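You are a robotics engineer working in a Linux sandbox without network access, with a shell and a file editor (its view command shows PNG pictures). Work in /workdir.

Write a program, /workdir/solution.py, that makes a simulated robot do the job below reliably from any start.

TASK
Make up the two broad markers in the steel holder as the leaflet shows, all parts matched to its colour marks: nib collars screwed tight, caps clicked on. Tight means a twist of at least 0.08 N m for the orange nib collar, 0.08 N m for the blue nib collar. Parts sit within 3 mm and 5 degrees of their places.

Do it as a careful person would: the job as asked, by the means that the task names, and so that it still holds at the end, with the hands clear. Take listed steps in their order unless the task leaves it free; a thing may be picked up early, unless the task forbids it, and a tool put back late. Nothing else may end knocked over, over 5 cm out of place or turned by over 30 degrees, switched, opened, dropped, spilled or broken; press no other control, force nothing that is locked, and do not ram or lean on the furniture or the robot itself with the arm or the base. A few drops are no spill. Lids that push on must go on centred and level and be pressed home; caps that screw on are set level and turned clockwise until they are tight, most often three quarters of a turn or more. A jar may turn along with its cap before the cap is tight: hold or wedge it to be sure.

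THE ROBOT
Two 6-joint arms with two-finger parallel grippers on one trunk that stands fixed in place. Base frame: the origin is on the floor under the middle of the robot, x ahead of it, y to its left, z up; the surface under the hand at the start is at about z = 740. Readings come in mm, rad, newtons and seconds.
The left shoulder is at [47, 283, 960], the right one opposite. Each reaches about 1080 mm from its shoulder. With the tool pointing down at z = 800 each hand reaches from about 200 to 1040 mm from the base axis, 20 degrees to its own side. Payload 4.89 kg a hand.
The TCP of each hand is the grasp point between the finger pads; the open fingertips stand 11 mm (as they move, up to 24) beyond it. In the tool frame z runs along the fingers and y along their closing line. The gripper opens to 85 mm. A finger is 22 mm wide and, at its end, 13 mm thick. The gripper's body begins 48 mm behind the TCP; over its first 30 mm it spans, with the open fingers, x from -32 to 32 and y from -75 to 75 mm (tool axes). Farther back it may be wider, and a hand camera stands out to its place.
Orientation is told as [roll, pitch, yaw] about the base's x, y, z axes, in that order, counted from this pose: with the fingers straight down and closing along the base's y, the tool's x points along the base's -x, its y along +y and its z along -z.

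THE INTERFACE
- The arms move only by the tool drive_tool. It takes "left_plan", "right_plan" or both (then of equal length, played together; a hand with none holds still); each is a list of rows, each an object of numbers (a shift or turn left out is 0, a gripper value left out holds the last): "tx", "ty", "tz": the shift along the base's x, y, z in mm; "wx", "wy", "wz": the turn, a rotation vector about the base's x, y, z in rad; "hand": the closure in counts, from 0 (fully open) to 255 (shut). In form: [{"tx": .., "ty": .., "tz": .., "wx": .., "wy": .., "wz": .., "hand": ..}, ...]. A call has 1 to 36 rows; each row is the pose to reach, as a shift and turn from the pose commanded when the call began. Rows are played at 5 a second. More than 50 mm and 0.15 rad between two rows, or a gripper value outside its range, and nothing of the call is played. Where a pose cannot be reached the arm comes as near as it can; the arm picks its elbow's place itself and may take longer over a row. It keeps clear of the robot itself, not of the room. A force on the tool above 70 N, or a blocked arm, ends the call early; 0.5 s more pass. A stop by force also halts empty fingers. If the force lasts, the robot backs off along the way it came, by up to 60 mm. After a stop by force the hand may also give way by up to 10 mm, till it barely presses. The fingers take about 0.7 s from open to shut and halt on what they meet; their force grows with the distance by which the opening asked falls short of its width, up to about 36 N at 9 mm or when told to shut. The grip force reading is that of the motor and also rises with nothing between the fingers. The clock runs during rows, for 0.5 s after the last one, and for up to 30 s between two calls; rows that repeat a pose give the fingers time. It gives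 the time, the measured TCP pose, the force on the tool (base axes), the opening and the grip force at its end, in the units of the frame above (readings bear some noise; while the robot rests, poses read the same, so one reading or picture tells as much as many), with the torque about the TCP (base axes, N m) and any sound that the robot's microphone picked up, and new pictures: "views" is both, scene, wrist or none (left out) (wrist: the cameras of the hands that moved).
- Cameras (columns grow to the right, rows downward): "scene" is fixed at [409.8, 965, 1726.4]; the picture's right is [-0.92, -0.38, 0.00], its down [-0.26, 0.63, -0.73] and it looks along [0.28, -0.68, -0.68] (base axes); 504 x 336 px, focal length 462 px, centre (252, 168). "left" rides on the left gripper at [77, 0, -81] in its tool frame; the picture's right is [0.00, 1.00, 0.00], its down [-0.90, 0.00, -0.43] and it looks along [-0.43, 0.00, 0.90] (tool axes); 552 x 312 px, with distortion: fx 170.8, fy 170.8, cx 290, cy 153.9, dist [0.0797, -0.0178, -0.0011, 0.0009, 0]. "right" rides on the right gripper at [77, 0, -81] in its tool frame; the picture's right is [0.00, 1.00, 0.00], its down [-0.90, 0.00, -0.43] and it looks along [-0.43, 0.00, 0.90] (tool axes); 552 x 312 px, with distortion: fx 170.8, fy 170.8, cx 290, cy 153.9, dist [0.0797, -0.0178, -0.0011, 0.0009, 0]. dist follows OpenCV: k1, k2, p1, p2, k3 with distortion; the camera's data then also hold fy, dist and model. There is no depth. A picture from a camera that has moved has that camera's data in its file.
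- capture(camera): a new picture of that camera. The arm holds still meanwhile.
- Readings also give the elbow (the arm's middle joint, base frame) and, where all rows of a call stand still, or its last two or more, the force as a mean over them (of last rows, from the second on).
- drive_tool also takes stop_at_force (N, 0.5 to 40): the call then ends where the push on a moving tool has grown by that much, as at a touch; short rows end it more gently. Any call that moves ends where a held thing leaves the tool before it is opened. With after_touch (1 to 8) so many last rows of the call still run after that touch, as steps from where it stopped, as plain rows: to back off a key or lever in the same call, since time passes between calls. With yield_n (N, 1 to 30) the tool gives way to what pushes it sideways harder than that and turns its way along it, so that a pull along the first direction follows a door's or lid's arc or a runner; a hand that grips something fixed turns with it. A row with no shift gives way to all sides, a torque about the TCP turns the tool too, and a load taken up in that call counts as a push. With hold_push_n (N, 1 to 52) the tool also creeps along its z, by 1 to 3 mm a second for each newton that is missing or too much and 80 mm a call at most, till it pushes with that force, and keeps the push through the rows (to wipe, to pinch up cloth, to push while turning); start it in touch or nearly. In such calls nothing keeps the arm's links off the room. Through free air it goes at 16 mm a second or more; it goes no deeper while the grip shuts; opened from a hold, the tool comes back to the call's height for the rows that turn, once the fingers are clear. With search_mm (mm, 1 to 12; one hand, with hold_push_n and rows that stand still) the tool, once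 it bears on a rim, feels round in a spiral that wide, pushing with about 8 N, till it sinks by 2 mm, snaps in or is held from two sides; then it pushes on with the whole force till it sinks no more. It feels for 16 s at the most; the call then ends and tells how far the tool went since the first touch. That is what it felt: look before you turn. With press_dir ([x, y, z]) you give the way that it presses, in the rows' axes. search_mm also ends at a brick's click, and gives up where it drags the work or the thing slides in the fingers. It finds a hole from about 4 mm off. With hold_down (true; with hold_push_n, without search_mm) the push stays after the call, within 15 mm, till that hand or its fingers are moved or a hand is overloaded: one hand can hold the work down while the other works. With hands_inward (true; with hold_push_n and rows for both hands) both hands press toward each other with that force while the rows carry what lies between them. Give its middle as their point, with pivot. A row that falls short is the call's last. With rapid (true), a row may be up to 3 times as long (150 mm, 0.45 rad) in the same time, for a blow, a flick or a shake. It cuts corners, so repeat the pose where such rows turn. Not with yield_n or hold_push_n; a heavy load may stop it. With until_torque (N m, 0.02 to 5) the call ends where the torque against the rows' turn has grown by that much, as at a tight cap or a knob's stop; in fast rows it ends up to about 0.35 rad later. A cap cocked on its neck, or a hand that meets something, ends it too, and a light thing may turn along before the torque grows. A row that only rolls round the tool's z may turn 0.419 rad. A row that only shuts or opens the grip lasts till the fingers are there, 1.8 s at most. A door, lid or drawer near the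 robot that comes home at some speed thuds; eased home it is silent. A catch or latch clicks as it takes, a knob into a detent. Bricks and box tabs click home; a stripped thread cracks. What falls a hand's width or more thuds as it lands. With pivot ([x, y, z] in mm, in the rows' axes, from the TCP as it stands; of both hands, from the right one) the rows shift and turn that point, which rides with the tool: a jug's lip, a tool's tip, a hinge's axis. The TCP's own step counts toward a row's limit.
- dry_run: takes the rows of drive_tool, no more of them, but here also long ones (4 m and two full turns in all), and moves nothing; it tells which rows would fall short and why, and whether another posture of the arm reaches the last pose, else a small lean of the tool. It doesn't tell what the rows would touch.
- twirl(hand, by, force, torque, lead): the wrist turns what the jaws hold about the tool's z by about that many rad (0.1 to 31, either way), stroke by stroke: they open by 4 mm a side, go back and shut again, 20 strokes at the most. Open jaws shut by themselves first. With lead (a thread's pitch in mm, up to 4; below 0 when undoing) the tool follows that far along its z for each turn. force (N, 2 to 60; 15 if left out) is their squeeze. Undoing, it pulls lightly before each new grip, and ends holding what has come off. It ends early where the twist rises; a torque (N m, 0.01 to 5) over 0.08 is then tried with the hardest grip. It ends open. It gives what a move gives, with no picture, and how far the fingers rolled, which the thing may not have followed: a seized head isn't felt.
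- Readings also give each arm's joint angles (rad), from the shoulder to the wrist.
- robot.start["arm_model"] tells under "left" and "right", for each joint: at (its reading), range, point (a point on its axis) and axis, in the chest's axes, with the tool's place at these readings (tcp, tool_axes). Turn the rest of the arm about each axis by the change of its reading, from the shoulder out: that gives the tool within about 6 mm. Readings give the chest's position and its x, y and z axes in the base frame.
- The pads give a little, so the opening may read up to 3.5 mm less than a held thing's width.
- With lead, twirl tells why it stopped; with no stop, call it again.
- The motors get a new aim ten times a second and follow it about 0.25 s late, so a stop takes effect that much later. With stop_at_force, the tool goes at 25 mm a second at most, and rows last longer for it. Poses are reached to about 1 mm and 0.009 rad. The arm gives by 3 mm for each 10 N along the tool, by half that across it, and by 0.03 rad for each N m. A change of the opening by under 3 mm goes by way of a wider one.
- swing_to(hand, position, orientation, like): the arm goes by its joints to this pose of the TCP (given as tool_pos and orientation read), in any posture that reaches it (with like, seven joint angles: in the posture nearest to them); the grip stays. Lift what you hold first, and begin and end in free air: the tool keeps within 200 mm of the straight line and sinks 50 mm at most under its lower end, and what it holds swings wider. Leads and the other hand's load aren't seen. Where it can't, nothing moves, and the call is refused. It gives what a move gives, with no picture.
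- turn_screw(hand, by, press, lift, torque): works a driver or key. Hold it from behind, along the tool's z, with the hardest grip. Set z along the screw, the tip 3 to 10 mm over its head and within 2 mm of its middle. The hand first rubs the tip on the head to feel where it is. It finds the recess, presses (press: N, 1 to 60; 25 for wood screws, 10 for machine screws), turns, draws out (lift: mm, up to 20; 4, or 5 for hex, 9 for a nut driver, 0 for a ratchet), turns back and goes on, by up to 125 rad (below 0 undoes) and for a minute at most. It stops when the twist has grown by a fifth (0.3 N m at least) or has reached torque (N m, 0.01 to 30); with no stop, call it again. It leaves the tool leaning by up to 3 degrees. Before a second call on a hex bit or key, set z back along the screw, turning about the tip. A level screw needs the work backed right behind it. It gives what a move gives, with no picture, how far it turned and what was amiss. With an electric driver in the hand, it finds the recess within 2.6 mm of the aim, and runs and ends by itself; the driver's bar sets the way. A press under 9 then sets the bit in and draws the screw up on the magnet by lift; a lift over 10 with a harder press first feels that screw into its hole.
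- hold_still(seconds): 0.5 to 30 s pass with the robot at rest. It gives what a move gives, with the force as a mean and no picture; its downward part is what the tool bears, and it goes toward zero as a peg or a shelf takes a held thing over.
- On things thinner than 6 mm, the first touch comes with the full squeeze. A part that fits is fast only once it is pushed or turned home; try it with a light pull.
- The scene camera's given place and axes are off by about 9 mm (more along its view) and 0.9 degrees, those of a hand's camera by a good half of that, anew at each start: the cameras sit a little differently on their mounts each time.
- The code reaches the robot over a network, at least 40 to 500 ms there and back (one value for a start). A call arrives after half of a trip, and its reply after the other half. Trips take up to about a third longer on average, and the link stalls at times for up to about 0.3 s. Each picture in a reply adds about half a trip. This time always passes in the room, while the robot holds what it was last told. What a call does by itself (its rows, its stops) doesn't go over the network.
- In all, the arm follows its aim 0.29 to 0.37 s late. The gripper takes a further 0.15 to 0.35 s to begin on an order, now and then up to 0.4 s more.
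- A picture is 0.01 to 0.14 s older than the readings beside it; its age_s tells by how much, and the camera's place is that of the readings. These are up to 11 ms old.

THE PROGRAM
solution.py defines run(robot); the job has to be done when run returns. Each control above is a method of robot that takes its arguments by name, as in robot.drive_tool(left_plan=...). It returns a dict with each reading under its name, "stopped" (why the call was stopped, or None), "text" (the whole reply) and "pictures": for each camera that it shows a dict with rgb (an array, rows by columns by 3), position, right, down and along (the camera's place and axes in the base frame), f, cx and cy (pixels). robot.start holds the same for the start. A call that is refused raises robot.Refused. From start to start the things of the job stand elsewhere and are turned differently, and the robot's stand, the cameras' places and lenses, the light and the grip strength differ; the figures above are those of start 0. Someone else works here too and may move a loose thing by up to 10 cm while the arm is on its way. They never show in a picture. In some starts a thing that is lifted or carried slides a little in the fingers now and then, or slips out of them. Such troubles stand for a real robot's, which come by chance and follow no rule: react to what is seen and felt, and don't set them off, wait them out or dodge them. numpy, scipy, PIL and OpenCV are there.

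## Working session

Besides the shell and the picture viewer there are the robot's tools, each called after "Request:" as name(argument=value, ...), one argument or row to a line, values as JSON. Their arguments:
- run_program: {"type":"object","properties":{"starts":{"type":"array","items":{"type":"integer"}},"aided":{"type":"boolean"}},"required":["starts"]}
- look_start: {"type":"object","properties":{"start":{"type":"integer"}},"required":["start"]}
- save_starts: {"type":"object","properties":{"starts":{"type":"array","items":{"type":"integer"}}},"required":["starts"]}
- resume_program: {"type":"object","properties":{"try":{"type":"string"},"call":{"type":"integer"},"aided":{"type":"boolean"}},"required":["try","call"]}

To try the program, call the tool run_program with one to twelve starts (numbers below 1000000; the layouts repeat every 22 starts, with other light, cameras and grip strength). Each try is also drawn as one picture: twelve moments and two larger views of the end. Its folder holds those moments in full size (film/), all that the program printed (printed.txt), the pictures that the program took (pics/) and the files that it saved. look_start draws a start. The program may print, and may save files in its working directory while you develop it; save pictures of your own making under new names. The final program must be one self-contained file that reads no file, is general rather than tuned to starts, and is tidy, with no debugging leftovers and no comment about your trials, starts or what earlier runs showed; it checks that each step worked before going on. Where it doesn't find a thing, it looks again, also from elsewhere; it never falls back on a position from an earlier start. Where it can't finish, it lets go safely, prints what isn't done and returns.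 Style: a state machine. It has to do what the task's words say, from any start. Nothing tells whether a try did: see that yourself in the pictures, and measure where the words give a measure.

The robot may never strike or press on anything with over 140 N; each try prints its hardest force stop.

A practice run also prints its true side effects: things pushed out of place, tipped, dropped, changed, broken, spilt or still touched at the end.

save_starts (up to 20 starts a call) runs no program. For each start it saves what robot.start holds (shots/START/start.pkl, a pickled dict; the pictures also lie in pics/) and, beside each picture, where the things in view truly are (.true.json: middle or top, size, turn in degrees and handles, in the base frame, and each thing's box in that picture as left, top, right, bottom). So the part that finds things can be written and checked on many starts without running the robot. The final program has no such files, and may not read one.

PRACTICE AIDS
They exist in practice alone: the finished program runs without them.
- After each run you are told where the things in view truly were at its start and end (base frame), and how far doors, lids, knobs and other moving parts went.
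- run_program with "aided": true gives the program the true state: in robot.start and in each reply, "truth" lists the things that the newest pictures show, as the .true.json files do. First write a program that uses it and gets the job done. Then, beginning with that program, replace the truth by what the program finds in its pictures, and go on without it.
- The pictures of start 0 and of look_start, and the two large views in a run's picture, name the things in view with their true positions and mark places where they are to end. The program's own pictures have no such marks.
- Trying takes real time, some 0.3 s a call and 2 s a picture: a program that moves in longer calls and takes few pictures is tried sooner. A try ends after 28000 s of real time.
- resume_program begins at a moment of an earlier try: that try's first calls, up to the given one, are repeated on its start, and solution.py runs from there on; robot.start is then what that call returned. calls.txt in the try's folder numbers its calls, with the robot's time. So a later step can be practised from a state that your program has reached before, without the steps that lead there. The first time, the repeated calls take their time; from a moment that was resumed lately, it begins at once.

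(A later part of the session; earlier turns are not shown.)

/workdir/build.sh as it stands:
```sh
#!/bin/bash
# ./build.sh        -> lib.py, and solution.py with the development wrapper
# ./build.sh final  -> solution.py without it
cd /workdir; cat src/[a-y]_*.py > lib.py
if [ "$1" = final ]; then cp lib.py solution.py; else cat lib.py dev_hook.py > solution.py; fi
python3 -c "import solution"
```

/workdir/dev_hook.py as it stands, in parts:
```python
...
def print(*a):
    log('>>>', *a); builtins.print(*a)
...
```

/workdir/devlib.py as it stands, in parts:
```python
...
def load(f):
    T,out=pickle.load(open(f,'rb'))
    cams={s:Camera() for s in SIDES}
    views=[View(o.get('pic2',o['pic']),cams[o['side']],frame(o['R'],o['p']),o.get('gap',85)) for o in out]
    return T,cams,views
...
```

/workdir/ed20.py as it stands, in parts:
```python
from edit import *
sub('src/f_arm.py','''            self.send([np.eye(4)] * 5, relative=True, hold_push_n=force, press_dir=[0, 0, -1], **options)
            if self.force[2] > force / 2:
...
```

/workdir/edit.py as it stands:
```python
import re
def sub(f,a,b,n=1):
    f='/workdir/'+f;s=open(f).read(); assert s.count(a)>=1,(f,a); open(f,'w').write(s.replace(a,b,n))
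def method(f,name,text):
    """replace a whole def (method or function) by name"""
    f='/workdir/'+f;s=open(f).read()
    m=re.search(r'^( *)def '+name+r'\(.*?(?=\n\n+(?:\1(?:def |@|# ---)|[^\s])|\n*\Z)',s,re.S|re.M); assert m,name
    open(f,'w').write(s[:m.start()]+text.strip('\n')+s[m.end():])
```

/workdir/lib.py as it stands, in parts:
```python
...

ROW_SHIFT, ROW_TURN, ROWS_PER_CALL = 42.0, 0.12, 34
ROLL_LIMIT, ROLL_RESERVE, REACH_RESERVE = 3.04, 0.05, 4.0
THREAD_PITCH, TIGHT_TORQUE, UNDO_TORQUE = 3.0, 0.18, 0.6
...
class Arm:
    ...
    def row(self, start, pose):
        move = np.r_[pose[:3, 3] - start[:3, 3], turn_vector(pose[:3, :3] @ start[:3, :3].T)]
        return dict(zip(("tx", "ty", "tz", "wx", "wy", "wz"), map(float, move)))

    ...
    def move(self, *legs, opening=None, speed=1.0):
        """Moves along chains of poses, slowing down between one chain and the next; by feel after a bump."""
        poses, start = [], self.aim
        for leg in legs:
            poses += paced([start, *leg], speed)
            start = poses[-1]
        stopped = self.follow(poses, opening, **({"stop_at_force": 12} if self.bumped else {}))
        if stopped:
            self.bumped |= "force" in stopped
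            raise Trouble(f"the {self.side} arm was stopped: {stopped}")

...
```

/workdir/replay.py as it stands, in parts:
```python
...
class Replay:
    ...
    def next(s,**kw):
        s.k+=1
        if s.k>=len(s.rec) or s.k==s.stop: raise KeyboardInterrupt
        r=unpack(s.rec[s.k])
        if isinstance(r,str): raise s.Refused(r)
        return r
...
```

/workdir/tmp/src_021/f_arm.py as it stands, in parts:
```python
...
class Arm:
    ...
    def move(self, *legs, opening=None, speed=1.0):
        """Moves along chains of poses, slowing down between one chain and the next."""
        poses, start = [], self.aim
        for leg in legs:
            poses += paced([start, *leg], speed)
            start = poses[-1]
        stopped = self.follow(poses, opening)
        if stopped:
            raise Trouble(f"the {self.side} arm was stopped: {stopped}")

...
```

```bash
cd /workdir; grep -n '>>>' runs/031_start141/log.txt | cut -c1-150; n=$(grep -n 'left the fingers' runs/031_start141/log.txt | head -1 | cut -d: -f1); sed -n "$((n-25)),$((n+130))p" runs/031_start141/log.txt | cut -c1-230
```

```text
68:>>> transfer: the orange barrel left the fingers
192:>>> transfer: the right arm was stopped: stopped in row 5 (right hand): the force on the tool passed its limit at 70 N (the readings are from afte
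211:>>> the orange barrel has slid in the fingers
248:>>> the orange barrel has slid in the fingers
618:>>> transfer: the blue cap left the fingers
711:>>> both markers are made up
      .find_part blue cap views 16 (array([782.5, 299.8, 759. ]), array([0., 0., 1.]))
      .find_part orange collar views 16 (array([877.9, 272.2, 753.7]), array([-0.4,  0.8, -0.4]))
      .find_part blue collar views 16 (array([ 802. , -303.9,  767.4]), array([0., 0., 1.]))
[77s cpu 30] CHOOSE 
      .adopt right cost 0.2 take[lean 0 az 0 yaw 15 z 828] leave[lean 0 az 0 yaw -0 z 836] SEAT
[77s cpu 31] APPROACH orange barrel
    #34 drive l 2  [753.3 -24.8 909.2] f [0.  0.6 0.3] gap 85.2  
    #35 drive l 18  [567.2 371.8 993.5] f [ 0.8  0.3 -0.3] gap 85.2  
    #36 drive l 8  [ 520.7  470.1 1009.2] f [ 0.3 -0.1 -0.1] gap 85.2  
    #37 drive r 15  [647.  -88.6 897.4] f [-0.4  0.5  0.3] gap 46.1  
    #38 drive r 1 {'views': 'wrist'} [647.  -88.6 897.6] f [0.2 0.3 0.3] gap 46.1  pic 18
      .refine orange barrel 0.92 [647.  -89.8 793.5]
    #39 drive r 5  [646.3 -88.7 871.2] f [ 0.9 -0.3 -0.4] gap 46.1  
    #40 drive r 1 {'views': 'wrist'} [646.3 -88.7 871.4] f [-0.4  0.   0.2] gap 46.1  pic 19
      .refine orange barrel 0.95 [646.7 -89.7 793.5]
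      .refine orange cap 0.92 [ 619.8 -149.9  758.9]
      = aim-pose [ 1.3 -1.1 -0.9]
[120s cpu 32] GRASP orange barrel
    #41 drive r 1  [646.4 -90.  870.2] f [ 0.2 -0.2 -0.2] gap 46.3  
    #42 drive r 10 {'stop_a': 5} [647.8 -89.6 828.2] f [0.6 0.  0.7] gap 46.1  
    #43 drive r 1  [647.8 -89.6 828.3] f [0.8 0.7 0.2] gap 32.0  
      = aim-pose [-0.5 -0.2 -0.1]
[126s cpu 32] TRANSFER orange barrel
    #44 drive r 7  [646.7 -88.9 882.4] f [-1.   0.4  1.1] gap 0.2 stopped in row 7 (right hand): the held thing left the tool 
      = aim-pose [0. 0. 0.]
>>> transfer: the orange barrel left the fingers
[128s cpu 33] RECOVER orange barrel
    #45 drive r 1  [646.7 -88.9 882.4] f [ 0.4 -0.2  0. ] gap 46.1  
      = aim-pose [0. 0. 0.]
[130s cpu 33] CHOOSE orange barrel
[130s cpu 33] LOCATE orange barrel
    #46 drive r 3  [646.7 -88.8 892.9] f [-0.1  0.3  0.3] gap 46.1  
    #47 drive r 8  [619.2 -89.1 928.1] f [0.5 0.3 0.4] gap 46.1  
    #48 drive r 1 {'views': 'wrist'} [619.2 -89.1 928.1] f [0.7 0.2 0.1] gap 46.1  pic 20
      = aim-pose [-1.5  0.7  0.5]
[134s cpu 33] LOCATE orange barrel
    #49 drive r 18  [ 649.1 -115.9  929.1] f [-0.5 -0.2  1.1] gap 46.1  
    #50 drive r 1 {'views': 'wrist'} [ 649.1 -115.9  929.1] f [-0.2  1.  -1.1] gap 46.1  pic 21
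      = aim-pose [-0.5 -0.5 -0.1]
[139s cpu 33] LOCATE orange barrel
      .find_part orange barrel views 2 (array([646.6, -91.4, 793.5]), array([0., 0., 1.]))
      = aim-pose [-0.5 -0.5 -0.1]
[139s cpu 33] CHOOSE orange barrel
      .adopt left cost 9.4 take[lean 15 az 9 yaw 9 z 776] leave[lean 15 az -90 yaw -90 z 783] rest [ 711. -146.  764.] ax [-0. -1.  0.]
[139s cpu 40] APPROACH blue barrel
    #51 drive r 2  [ 649.5 -116.   932. ] f [0.  0.8 0.7] gap 46.1  
    #52 drive r 18  [ 520.8 -469.6 1011.7] f [ 0.   0.3 -0.6] gap 46.1  
    #53 drive l 20  [940.   73.9 843.7] f [ 0.5  0.1 -0.3] gap 46.3  
    #54 drive l 1 {'views': 'wrist'} [940.   73.9 843.9] f [ 0.3 -0.2  0.1] gap 46.3  pic 22
      .refine blue barrel 0.93 [963.1  77.4 756.5]
    #55 drive l 6  [956.8  75.5 805.9] f [ 0.1  1.2 -0.7] gap 46.3  
    #56 drive l 1 {'views': 'wrist'} [956.8  75.4 806.1] f [ 0.2  0.8 -0.4] gap 46.3  pic 23
      .refine blue barrel 0.96 [963.   77.5 756.5]
      = aim-pose [-1.8  0.3 -0.5]
[160s cpu 40] GRASP blue barrel
    #57 drive l 1  [955.5  76.3 806.1] f [-0.3  0.   0. ] gap 46.3  
    #58 drive l 8 {'stop_a': 5} [954.9  75.2 774.3] f [ 0.1 -0.6  0.2] gap 46.3  
    #59 drive l 1  [954.9  75.2 774.4] f [0.  0.2 0.3] gap 32.0  
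      = aim-pose [0.  0.6 0.6]
[166s cpu 40] TRANSFER blue barrel
    #60 drive l 4  [954.4  75.9 802.1] f [ 0.8  0.3 -0.6] gap 32.0  
    #61 drive l 35  [ 718.2 -115.4  842.3] f [ 0.5 -0.4 -1.2] gap 32.0  
    #62 drive l 9  [ 711.5 -181.8  806.8] f [ 0.  -0.3  0.3] gap 32.0  
    #63 drive l 1 {'views': 'wrist'} [ 711.5 -181.8  806.8] f [ 1.5  0.7 -0.1] gap 32.0  pic 24
      .see_grip 0.89 middle [-3.2 -0.9 19.4] pitch -104.9
      .update_grip 0.4 grip [-3.2 -0.9 19.8]
      = aim-pose [-1.7  0.1  1. ]
[179s cpu 41] LOWER blue barrel
    #64 drive l 3  [ 711.5 -181.7  806.8] f [ 0.2 -0.1 -0.6] gap 32.0  
    #65 drive l 6 {'stop_a': 4} [ 710.9 -182.7  785.9] f [ 0.1 -0.7 -0.8] gap 32.0  
    #66 drive l 1  [ 711.6 -181.9  785.7] f [-0.2  0.1 -0.2] gap 32.0  
    #67 drive l 1  [ 711.4 -181.8  786.4] f [ 0.1 -0.3 -0.9] gap 32.0  
    #68 drive l 1  [ 710.6 -181.9  787.2] f [-0.4  0.4 -0.1] gap 32.0  
    #69 drive l 5 {'stop_a': 4} [ 710.9 -182.   782.6] f [0.1 0.3 0.4] gap 32.0 stopped in row 5 (left hand): touch 
      = aim-pose [0. 0. 0.]
[186s cpu 41] RELEASE blue barrel
    #70 drive l 1  [ 711.  -182.   782.6] f [-0.8  0.5  0.3] gap 46.3  
      = aim-pose [-0.1  0.   0. ]
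[188s cpu 41] CHOOSE blue barrel
      .adopt right cost 3.1 take[lean 45 az 90 yaw 90 z 778] leave[lean 45 az -90 yaw 90 z 832] SEAT
[188s cpu 42] APPROACH blue barrel
    #71 drive l 5  [ 710.5 -181.3  819.8] f [-0.4  1.2  0.3] gap 46.3  
    #72 drive l 23  [ 518.7  470.7 1010. ] f [ 0.6  1.  -0.1] gap 46.3  
    #73 drive r 20  [ 711.9 -270.2  829.8] f [ 0.5 -0.1  0.2] gap 46.1  
    #74 drive r 1 {'views': 'wrist'} [ 711.9 -270.3  829.9] f [-0.2  0.2  0.1] gap 46.1  pic 25
      .refine blue barrel 0.69 [ 710.3 -187.9  764.5]
    #75 drive r 6  [ 711.6 -217.5  815.3] f [-0.3  0.2 -0.4] gap 46.1  
    #76 drive r 1 {'views': 'wrist'} [ 711.7 -217.5  815.3] f [ 0.2  0.4 -0.2] gap 46.1  pic 26
      .refine blue barrel 0.77 [ 710.5 -189.5  764.5]
      .refine orange barrel 0.94 [646.6 -91.4 793.5]
      .refine orange cap 0.93 [ 619.7 -149.9  758.9]
      = aim-pose [-0.7 -0.8 -1.9]
[204s cpu 43] GRASP blue barrel
    #77 drive r 2  [ 711.1 -220.1  814.1] f [ 0.6  0.4 -0.2] gap 46.1  
    #78 drive r 8 {'stop_a': 5} [ 711.3 -219.5  780. ] f [-0.2 -0.4  0.5] gap 46.1  
    #79 drive r 1  [ 711.3 -219.5  780. ] f [0.  0.1 1. ] gap 32.2  
      = aim-pose [ 0.1 -0.5 -1.6]
[209s cpu 43] TRANSFER blue barrel
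    #80 drive r 4  [ 711.5 -220.3  801.8] f [ 0.9  0.4 -0.5] gap 32.2  
    #81 drive r 35  [ 690.5 -229.9  851.7] f [0.6 0.7 0.1] gap 32.2  
    #82 drive r 18  [726.  -10.  886.7] f [-0.7 -0.3 -0.2] gap 32.2  
    #83 drive r 1 {'views': 'wrist'} [726.  -10.1 886.6] f [ 0.1 -0.3  0.2] gap 32.2  pic 27
      .see_grip 0.70 middle [-9.8 -0.3 31.5] pitch 45.1
      .best_fit n=12 share 0.74
      .see_grip 0.74 middle [-11.1  -0.6  32.9] pitch 45.1
      .best_fit n=22 share 0.81
      .see_grip 0.81 middle [-9.7 -0.5 33.7] pitch 42.9
      .update_grip 1.2 grip [-10.7  -0.3  32.4]
      .track_holder True [725.8 -25.5 784.5  -0.1]
      = aim-pose [ 0.5 -0.  -1.6]
[224s cpu 44] LOWER blue barrel
    #84 drive r 5  [726.6 -48.8 887.6] f [-0.3 -0.1 -0.7] gap 32.2  
    #85 drive r 6 {'stop_a': 4} [726.9 -49.1 865.7] f [-1.1 -0.2 -1.3] gap 32.2  
    #86 drive r 1  [725.9 -49.3 864.8] f [ 0.4  0.9 -0.4] gap 32.2  
    #87 drive r 1  [725.8 -49.3 864.8] f [ 0.6 -0.6  0.1] gap 32.2  
    #88 drive r 17 {'stop_a': 4} [725.6 -49.6 831. ] f [ 0.1 -0.3  0.5] gap 32.2 stopped in row 17 (right hand): touch 
      = aim-pose [0. 0. 0.]
[234s cpu 45] RELEASE blue barrel
    #89 drive r 1  [725.6 -49.6 831. ] f [-1.  -0.9  1. ] gap 46.3  
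      = aim-pose [0. 0. 0.]
[235s cpu 45] INSPECT blue barrel
    #90 drive r 7  [724.7 -51.  888.1] f [-0.6  1.3 -0.4] gap 46.3  
    #91 drive r 21  [690.6 -65.1 897.1] f [-0.9  0.6 -0.4] gap 46.3  
    #92 drive r 1 {'views': 'wrist'} [690.6 -65.1 897. ] f [0.  0.4 0. ] gap 46.3  pic 28
    #93 drive r 12  [713.7 -99.1 897.4] f [ 0.8 -0.1  0.3] gap 46.3  
    #94 drive r 1 {'views': 'wrist'} [713.7 -99.1 897.4] f [ 0.3 -0.5  0.6] gap 46.3  pic 29
      .best_fit n=8 share 0.80
      .fit_in_seat 0.80 over 0.6 at [725.6 -66.2 757.1]
      = aim-pose [-1.5 -1.1  0.1]
[247s cpu 45] CHOOSE blue barrel
      .adopt right cost 0.3 take[lean 0 az 0 yaw 15 z 828] leave[lean 0 az 0 yaw 90 z 836] SEAT
[247s cpu 47] APPROACH orange barrel
    #95 drive r 10  [646.1 -90.2 899.2] f [ 0.4 -1.2 -0.3] gap 46.3  
    #96 drive r 1 {'views': 'wrist'} [646.2 -90.2 899.2] f [ 0.5 -0.4  0. ] gap 46.3  pic 30
      .refine orange barrel 0.94 [646.5 -91.3 793.5]
    #97 drive r 5  [648.4 -90.7 871.1] f [-0.4 -0.1 -0.1] gap 46.3  
    #98 drive r 1 {'views': 'wrist'} [648.4 -90.6 871.3] f [-0.4  0.3  0. ] gap 46.3  pic 31
      .refine orange barrel 0.96 [646.5 -91.2 793.5]
      .refine orange cap 0.93 [ 619.8 -149.8  758.9]
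      = aim-pose [-1.6 -0.7 -0.7]
[256s cpu 48] GRASP orange barrel
    #99 drive r 1  [647.4 -91.1 870.3] f [-0.7  0.3  0.3] gap 46.3  
    #100 drive r 10 {'stop_a': 5} [646.4 -91.2 828. ] f [ 0.7 -0.8  0. ] gap 46.3  
    #101 drive r 1  [646.4 -91.2 828.1] f [-0.3  0.1  0.4] gap 31.6  
      = aim-pose [ 0.5 -0.1  0.2]
[262s cpu 48] TRANSFER orange barrel
    #102 drive r 4  [647.  -90.7 848.6] f [-0.4  0.4 -0.4] gap 31.6  
    #103 drive r 30  [642.2 -68.2 850.5] f [-0.2 -0.9  3.8] gap 34.8 stops so far: 1, the hardest at 70 N | stopped in row 5 (right hand): the force on the tool passed its limit at 70 N (the readings are from after the stop) 
      = aim-pose [0. 0. 0.]
>>> transfer: the right arm was stopped: stopped in row 5 (right hand): the force on the tool passed its limit at 70 N (the readings are from after the stop); the commanded pose is now the measured one
[265s cpu 49] RECOVER orange barrel
    #104 drive r 3  [642.5 -67.9 851.9] f [-0.4  0.9  6.4] gap 19.2 stops so far: 1, the hardest at 70 N 
    #105 drive r 3  [642.6 -68.2 851.9] f [-0.9  0.6  3.3] gap 19.2 stops so far: 1, the hardest at 70 N 
    #106 drive r 3  [641.8 -69.3 851.9] f [ 0.2 -0.1  0.1] gap 19.2 stops so far: 1, the hardest at 70 N 
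      .adopt right cost 0.1 take[lean 0 az 0 yaw 16 z 828] leave[lean 0 az 0 yaw 0 z 828] rest [ 711. -190.  748.] ax [0. 0. 1.]
      = aim-pose [0. 0. 0.]
```

View /workdir/runs/031_start141/film.png

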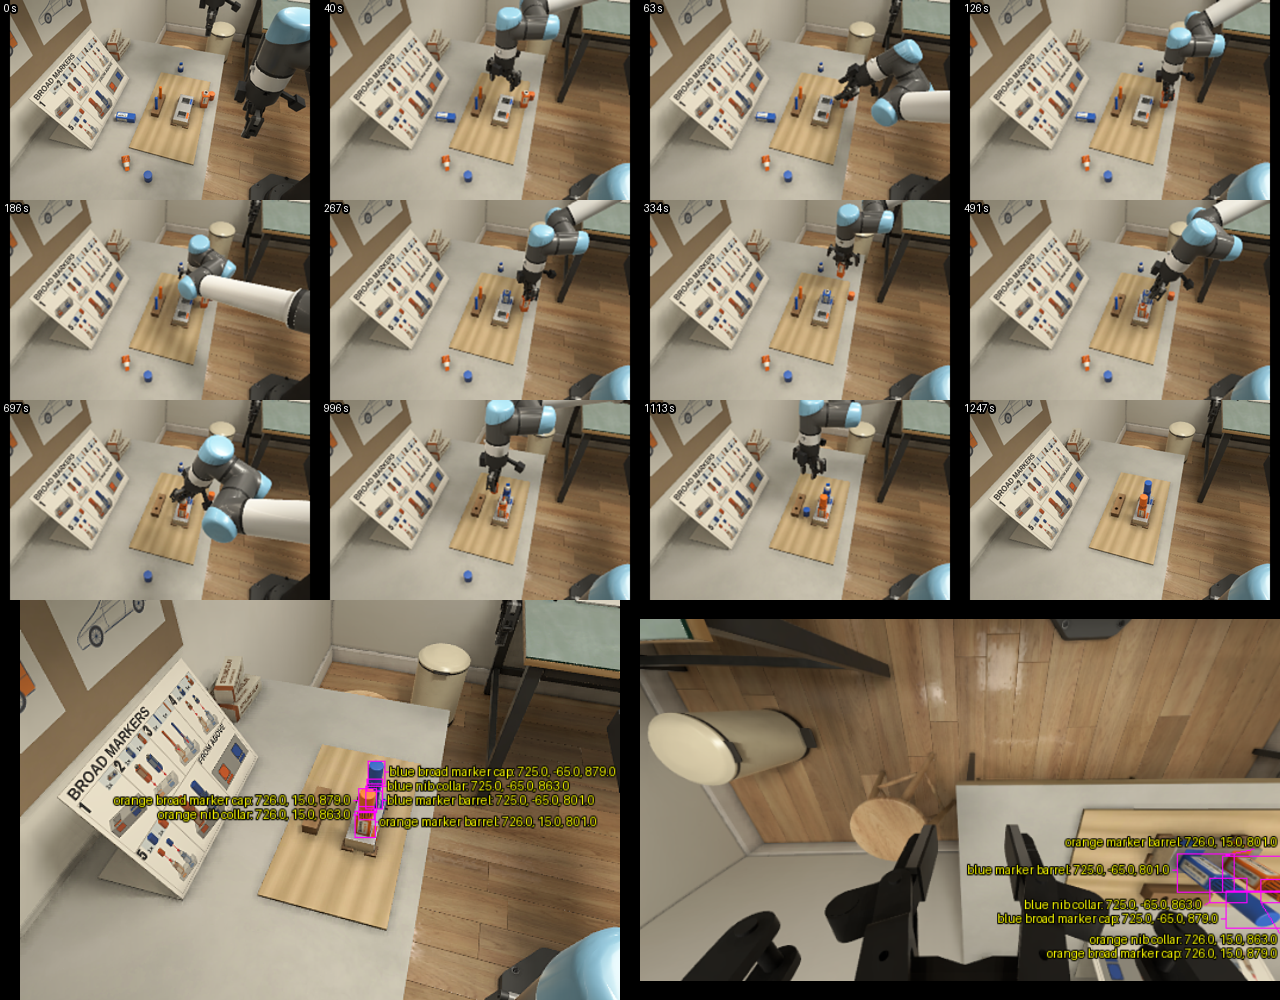

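```bash
cd /workdir; sed -n 192,300p runs/031_start141/log.txt | cut -c1-200; ls runs/031_start141/film; ls runs/031_start141/pics | sed -n 55,72p; python3 - <<'E'
import pickle
rec=pickle.load(open('/workdir/runs/031_start141/rec.pkl','rb'))
r=rec[103]; print(r['text']); print([ {k:round(v,2) for k,v in row.items()} for row in r['kw']['right_plan'][:8]])
E
```

```text
>>> transfer: the right arm was stopped: stopped in row 5 (right hand): the force on the tool passed its limit at 70 N (the readings are from after the stop); the commanded pose is now the measured on
[265s cpu 49] RECOVER orange barrel
    #104 drive r 3  [642.5 -67.9 851.9] f [-0.4  0.9  6.4] gap 19.2 stops so far: 1, the hardest at 70 N 
    #105 drive r 3  [642.6 -68.2 851.9] f [-0.9  0.6  3.3] gap 19.2 stops so far: 1, the hardest at 70 N 
    #106 drive r 3  [641.8 -69.3 851.9] f [ 0.2 -0.1  0.1] gap 19.2 stops so far: 1, the hardest at 70 N 
      .adopt right cost 0.1 take[lean 0 az 0 yaw 16 z 828] leave[lean 0 az 0 yaw 0 z 828] rest [ 711. -190.  748.] ax [0. 0. 1.]
      = aim-pose [0. 0. 0.]
[269s cpu 50] TRANSFER orange barrel
    #107 drive r 7 {'stop_a': 12} [640.6 -68.7 909.1] f [ 0.2 -0.8 -0.5] gap 19.2 stops so far: 1, the hardest at 70 N 
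    #108 drive r 15 {'stop_a': 12} [ 710.  -190.6  854.7] f [-0.2  0.2 -0.8] gap 19.2 stops so far: 1, the hardest at 70 N 
    #109 drive r 1 {'views': 'wrist'} [ 710.  -190.6  854.8] f [ 0.6  0.6 -1.6] gap 19.2 stops so far: 1, the hardest at 70 N pic 32
      .see_grip 0.24 middle [-0.3 -0.6 32.9] pitch -0.1
      .best_fit n=12 share 0.62
      .see_grip 0.62 middle [-0.1 -0.6 60. ] pitch -0.1
      .best_fit n=22 share 0.65
      .see_grip 0.65 middle [ 1.1 -0.6 57.8] pitch -0.1
      .best_fit n=143 share 0.66
      .see_grip 0.66 middle [ 0.3 -0.6 59.9] pitch -0.6
      .update_grip 25.6 grip [-0.1 -0.6 60. ]
>>> the orange barrel has slid in the fingers
      .adopt right cost 0.1 take[lean 0 az 0 yaw -0 z 855] leave[lean 0 az 0 yaw 0 z 845] rest [ 680. -325.  740.] ax [0. 0. 1.]
      = aim-pose [ 0.1 -0.  -1.8]
[283s cpu 54] LOWER orange barrel
    #110 drive r 6 {'stop_a': 12} [ 709.4 -189.5  898.7] f [ 0.1 -0.6  0.2] gap 19.2 stops so far: 1, the hardest at 70 N 
    #111 drive r 13 {'stop_a': 12} [ 680.1 -324.9  872.4] f [-0.4 -0.8 -0.7] gap 19.2 stops so far: 1, the hardest at 70 N 
    #112 drive r 6 {'stop_a': 4} [ 680.2 -323.7  850.5] f [ 0.   0.3 -0.3] gap 19.2 stops so far: 1, the hardest at 70 N 
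    #113 drive r 1  [ 679.6 -325.2  850.4] f [ 0.5 -0.2 -0.4] gap 19.2 stops so far: 1, the hardest at 70 N 
    #114 drive r 5 {'stop_a': 4} [ 679.4 -324.5  844. ] f [0.3 0.5 0.1] gap 19.2 stops so far: 1, the hardest at 70 N | stopped in row 5 (right hand): touch 
      = aim-pose [0. 0. 0.]
[302s cpu 55] RELEASE orange barrel
    #115 drive r 1  [ 679.4 -324.6  844. ] f [ 0.1 -0.5  0.9] gap 46.4 stops so far: 1, the hardest at 70 N 
      = aim-pose [-0.   0.1  0. ]
[303s cpu 55] CHOOSE orange barrel
      .adopt right cost 0.6 take[lean 15 az -180 yaw 0 z 815] leave[lean 15 az -90 yaw 90 z 831] SEAT
[303s cpu 55] APPROACH orange barrel
    #116 drive r 6 {'stop_a': 12} [ 679.4 -324.5  894.6] f [-0.6 -0.4  0. ] gap 46.4 stops so far: 1, the hardest at 70 N 
    #117 drive r 8 {'stop_a': 12} [ 705.5 -324.   884.3] f [-0.6 -0.2 -0.3] gap 46.4 stops so far: 1, the hardest at 70 N 
    #118 drive r 1 {'views': 'wrist'} [ 705.4 -324.1  884.4] f [ 0.1 -0.7 -0.4] gap 46.4 stops so far: 1, the hardest at 70 N pic 33
      .refine orange barrel 0.81 [ 678.9 -325.   785.5]
    #119 drive r 3 {'stop_a': 12} [ 705.  -324.9  895.4] f [-0.2  0.  -0.3] gap 46.4 stops so far: 1, the hardest at 70 N 
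    #120 drive r 6 {'stop_a': 12} [ 686.5 -324.6  865. ] f [ 1.   0.5 -0.4] gap 46.4 stops so far: 1, the hardest at 70 N 
    #121 drive r 1 {'views': 'wrist'} [ 686.6 -324.6  865.1] f [0.  0.8 0.3] gap 46.4 stops so far: 1, the hardest at 70 N pic 34
      .refine orange barrel 0.91 [ 678.8 -324.9  785.5]
      .refine blue collar 0.83 [ 801.6 -303.3  767.4]
      = aim-pose [-0.2 -0.3 -0.5]
[315s cpu 56] GRASP orange barrel
    #122 drive r 11 {'stop_a': 5} [ 686.4 -325.   815.5] f [0.9 0.1 0.7] gap 46.4 stops so far: 1, the hardest at 70 N 
    #123 drive r 1  [ 686.4 -324.9  815.6] f [-0.2  0.3 -0.8] gap 32.2 stops so far: 1, the hardest at 70 N 
      = aim-pose [-0.1  0.  -0.3]
[320s cpu 56] TRANSFER orange barrel
    #124 drive r 7 {'stop_a': 12} [ 685.9 -324.9  868.4] f [-0.1  0.2 -1.7] gap 32.2 stops so far: 1, the hardest at 70 N 
    #125 drive r 35 {'stop_a': 12} [ 690.6 -230.   868.7] f [-0.1 -0.6 -0.9] gap 32.2 stops so far: 1, the hardest at 70 N 
    #126 drive r 33 {'stop_a': 12} [725.7  61.9 884.5] f [ 0.5  0.  -1.2] gap 32.2 stops so far: 1, the hardest at 70 N 
    #127 drive r 1 {'views': 'wrist'} [725.7  61.9 884.7] f [-0.1  0.1  0.7] gap 32.2 stops so far: 1, the hardest at 70 N pic 35
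      .see_grip 0.91 middle [-1.7 -0.5 35.6] pitch 14.9
      .update_grip 5.0 grip [-1.7 -0.5 35.6]
>>> the orange barrel has slid in the fingers
      .adopt right cost 0.3 take[lean 15 az -90 yaw 90 z 884] leave[lean 15 az -90 yaw 90 z 836] SEAT
      .track_holder True [725.8 -25.7 784.5  -0. ]
      = aim-pose [ 0.8  0.7 -0.1]
[354s cpu 57] LOWER orange barrel
    #128 drive r 4 {'stop_a': 12} [727.1  62.1 909.1] f [ 1.   0.  -0.9] gap 32.2 stops so far: 1, the hardest at 70 N 
    #129 drive r 6 {'stop_a': 12} [726.   22.1 889.3] f [-0.1  0.2 -0.2] gap 32.2 stops so far: 1, the hardest at 70 N 
    #130 drive r 6 {'stop_a': 4} [726.4  21.6 867.5] f [-0.1  1.  -0.1] gap 32.2 stops so far: 1, the hardest at 70 N 
    #131 drive r 1  [725.1  22.4 868.5] f [0.  0.1 0.7] gap 32.2 stops so far: 1, the hardest at 70 N 
    #132 drive r 1  [725.1  22.4 868.4] f [-0.6 -0.1 -0.2] gap 32.2 stops so far: 1, the hardest at 70 N 
    #133 drive r 1  [726.   22.4 868.2] f [-0.5 -0.3 -0.9] gap 32.2 stops so far: 1, the hardest at 70 N 
    #134 drive r 17 {'stop_a': 4} [725.7  22.9 836.3] f [ 0.4 -0.4  0.8] gap 32.2 stops so far: 1, the hardest at 70 N | stopped in row 17 (right hand): touch 
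      = aim-pose [0. 0. 0.]
[368s cpu 57] RELEASE orange barrel
    #135 drive r 1  [725.7  22.9 836.3] f [ 0.1  0.2 -0.2] gap 46.2 stops so far: 1, the hardest at 70 N 
      = aim-pose [0. 0. 0.]
[369s cpu 57] INSPECT orange barrel
    #136 drive r 9 {'stop_a': 12} [727.1  23.1 912.1] f [-0.2  0.   0.4] gap 46.2 stops so far: 1, the hardest at 70 N 
    #137 drive r 20 {'stop_a': 12} [691.   15.5 896.9] f [-0.3  0.1  0.4] gap 46.2 stops so far: 1, the hardest at 70 N 
    #138 drive r 1 {'views': 'wrist'} [690.9  15.5 897. ] f [0.3 0.7 0.2] gap 46.2 stops so far: 1, the hardest at 70 N pic 36
    #139 drive r 3 {'stop_a': 12} [690.9  15.4 911.6] f [-0.6  0.1 -0.4] gap 46.2 stops so far: 1, the hardest at 70 N 
    #140 drive r 18 {'stop_a': 12} [ 519.2 -469.8 1008.9] f [ 0.4 -0.3  0.5] gap 46.2 stops so far: 1, the hardest at 70 N 
    #141 drive l 17  [712.3  52.3 896.8] f [0.1 0.3 0. ] gap 46.3 stops so far: 1, the hardest at 70 N 
    #142 drive l 1 {'views': 'wrist'} [712.3  52.3 896.8] f [ 0.6 -0.9 -0.8] gap 46.3 stops so far: 1, the hardest at 70 N pic 37
      .best_fit n=8 share 0.89
      .fit_in_seat 0.89 over 0.2 at [725.5  14.4 756.7]
      = aim-pose [ 0.7 -0.   1.3]
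[408s cpu 58] CHOOSE orange barrel
      .adopt right cost 1.0 take[lean 0 az 0 yaw 47 z 851] leave[lean 0 az 0 yaw 30 z 877] SEAT
[408s cpu 63] APPROACH orange cartridge
    #143 drive l 2  [711.6  51.2 899.9] f [ 1.5 -0.2 -1. ] gap 46.3 stops so far: 1, the hardest at 70 N 
    #144 drive l 17  [ 518.7  470.6 1011.4] f [-0.2  0.   0.3] gap 46.3 stops so far: 1, the hardest at 70 N 
    #145 drive r 18 {'stop_a': 12} [841.3 -56.  920.7] f [ 0.  -0.2  0.2] gap 27.7 stops so far: 1, the hardest at 70 N 
    #146 drive r 1 {'views': 'wrist'} [841.3 -56.1 920.9] f [-0.3 -0.2  0.4] gap 27.7 stops so far: 1, the hardest at 70 N pic 38
      .refine orange cartridge 0.80 [840.8 -57.9 798. ]
    #147 drive r 6 {'stop_a': 12} [840.8 -57.4 879.7] f [ 0.3  0.6 -0.5] gap 27.7 stops so far: 1, the hardest at 70 N 
    #148 drive r 1 {'views': 'wrist'} [840.8 -57.4 879.9] f [ 0.6  0.5 -0.2] gap 27.7 stops so far: 1, the hardest at 70 N pic 39
      .refine orange cartridge 0.90 [840.9 -57.6 798. ]
      .refine blue cartridge 0.87 [840.5   6.5 797.9]
      = aim-pose [ 0.5 -0.6 -0.4]
[445s cpu 64] GRASP orange cartridge
    #149 drive r 7 {'stop_a': 5} [841.9 -56.9 851.7] f [ 0.2  0.  -0.2] gap 27.7 stops so far: 1, the hardest at 70 N 
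    #150 drive r 1  [841.9 -56.9 851.8] f [ 0.6 -0.3  0. ] gap 12.7 stops so far: 1, the hardest at 70 N 
      = aim-pose [-0.4 -0.8 -0.8]
[449s cpu 64] TRANSFER orange cartridge
    #151 drive r 15 {'stop_a': 12} [841.4 -56.1 993.3] f [ 1.1  0.5 -0.3] gap 12.7 stops so far: 1, the hardest at 70 N 
    #152 drive r 12 {'stop_a': 12} [760.2  35.4 973. ] f [0.5 1.3 0.4] gap 12.7 stops so far: 1, the hardest at 70 N 
    #153 drive r 1 {'views': 'wrist'} [760.2  35.5 972.9] f [-0.2  0.4 -0.4] gap 12.7 stops so far: 1, the hardest at 70 N pic 40
      .see_grip 0.89 middle [ 0.9 -0.5 53.6] pitch -0.0
      .update_grip 0.2 grip [ 0.9 -0.5 53.8]
      .track_holder True [725.9 -25.9 784.5   0. ]
      .track_barrel True [725.4  14.4 756.7]
      = aim-pose [ 1.2 -0.5 -0.1]
00_0s.png
01_40s.png
02_63s.png
03_126s.png
04_186s.png
05_267s.png
06_334s.png
07_491s.png
08_697s.png
09_996s.png
10_1113s.png
11_1247s.png
118_right.json
118_right.png
120_right.json
120_right.png
123_right.json
123_right.png
125_right.json
125_right.png
138_right.json
138_right.png
148_right.json
148_right.png
152_right.json
152_right.png
160_right.json
160_right.png
172_right.json
172_right.png
clock: 265.3
left_tool_pos: [518.7, 470.6, 1010.1]
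left_orientation: [-0.003, -0.003, -0.004]
left_force: [-0.1, 0.0, -0.6]
left_moment: [0.04, -0.01, 0.04]
left_finger_gap: 46.3
left_gripper_force: 0.0
left_joint angles: [-0.407, -0.066, 0.0, 1.981, 1.916, 1.566, -0.41]
left_elbow: [34.8, 401.0, 1384.2]
right_tool_pos: [642.2, -68.2, 850.5]
right_orientation: [-0.007, -0.003, 0.426]
right_force: [-0.2, -0.9, 3.8]
right_moment: [-0.08, 0.01, -0.01]
right_finger_gap: 34.8
right_gripper_force: 1.0
right_joint angles: [0.347, 0.602, 0.0, 1.559, 2.164, 1.578, -0.079]
right_elbow: [286.6, -331.3, 1311.3]
right joints allow a turn about the tool's z of: [3.142, -2.967]
chest position: [0.1, -0.1, 960.3]
chest axes: [[1.0, 0.0, 0.0], [0.0, 1.0, 0.0001], [0.0, -0.0001, 1.0]]
stops so far: 1, the hardest at 70 N
stopped in row 5 (right hand): the force on the tool passed its limit at 70 N (the readings are from after the stop); the commanded pose is now the measured one
[{'tx': -1.52, 'ty': 7.69, 'tz': 0.0, 'wx': 0.0, 'wy': -0.0, 'wz': 0.05}, {'tx': -3.04, 'ty': 15.38, 'tz': 0.0, 'wx': 0.0, 'wy': -0.0, 'wz': 0.09}, {'tx': -4.55, 'ty': 23.07, 'tz': 0.0, 'wx': 0.0, 'wy': -0.0, 'wz': 0.14}, {'tx': -6.07, 'ty': 30.76, 'tz': 0.0, 'wx': 0.0, 'wy': -0.0, 'wz': 0.19}, {'tx': -7.59, 'ty': 38.45, 'tz': 0.0, 'wx': 0.0, 'wy': -0.0, 'wz': 0.23}, {'tx': -9.11, 'ty': 46.14, 'tz': 0.0, 'wx': 0.0, 'wy': -0.0, 'wz': 0.28}, {'tx': -10.63, 'ty': 53.83, 'tz': 0.0, 'wx': 0.0, 'wy': -0.0, 'wz': 0.33}, {'tx': -12.15, 'ty': 61.52, 'tz': 0.0, 'wx': 0.0, 'wy': -0.0, 'wz': 0.37}]
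```

```bash
cd /workdir; cp -r src src_bak_031; cp lib.py tmp/sol_031.py; python3 - <<'E'
from edit import sub
sub('src/f_arm.py','''        """Moves along chains of poses, slowing down between one chain and the next; by feel after a bump."""
''','''        """Moves along chains of poses, slowing down between one chain and the next.

        It goes by feel after a bump, and with a part in the hand, which may have slid down unseen."""
''')
sub('src/f_arm.py','''**({"stop_at_force": 12} if self.bumped else {}))''','''**({"stop_at_force": GUARD_FORCE} if self.held or self.bumped else {}))''')
sub('src/f_arm.py','''ROW_SHIFT, ROW_TURN, ROWS_PER_CALL = 42.0, 0.12, 34
''','''ROW_SHIFT, ROW_TURN, ROWS_PER_CALL, GUARD_FORCE = 42.0, 0.12, 34, 8
''')
E
awk 'length>120{print FILENAME": "FNR": "length}' src/*.py; ./build.sh
```

```text
(no output)
```

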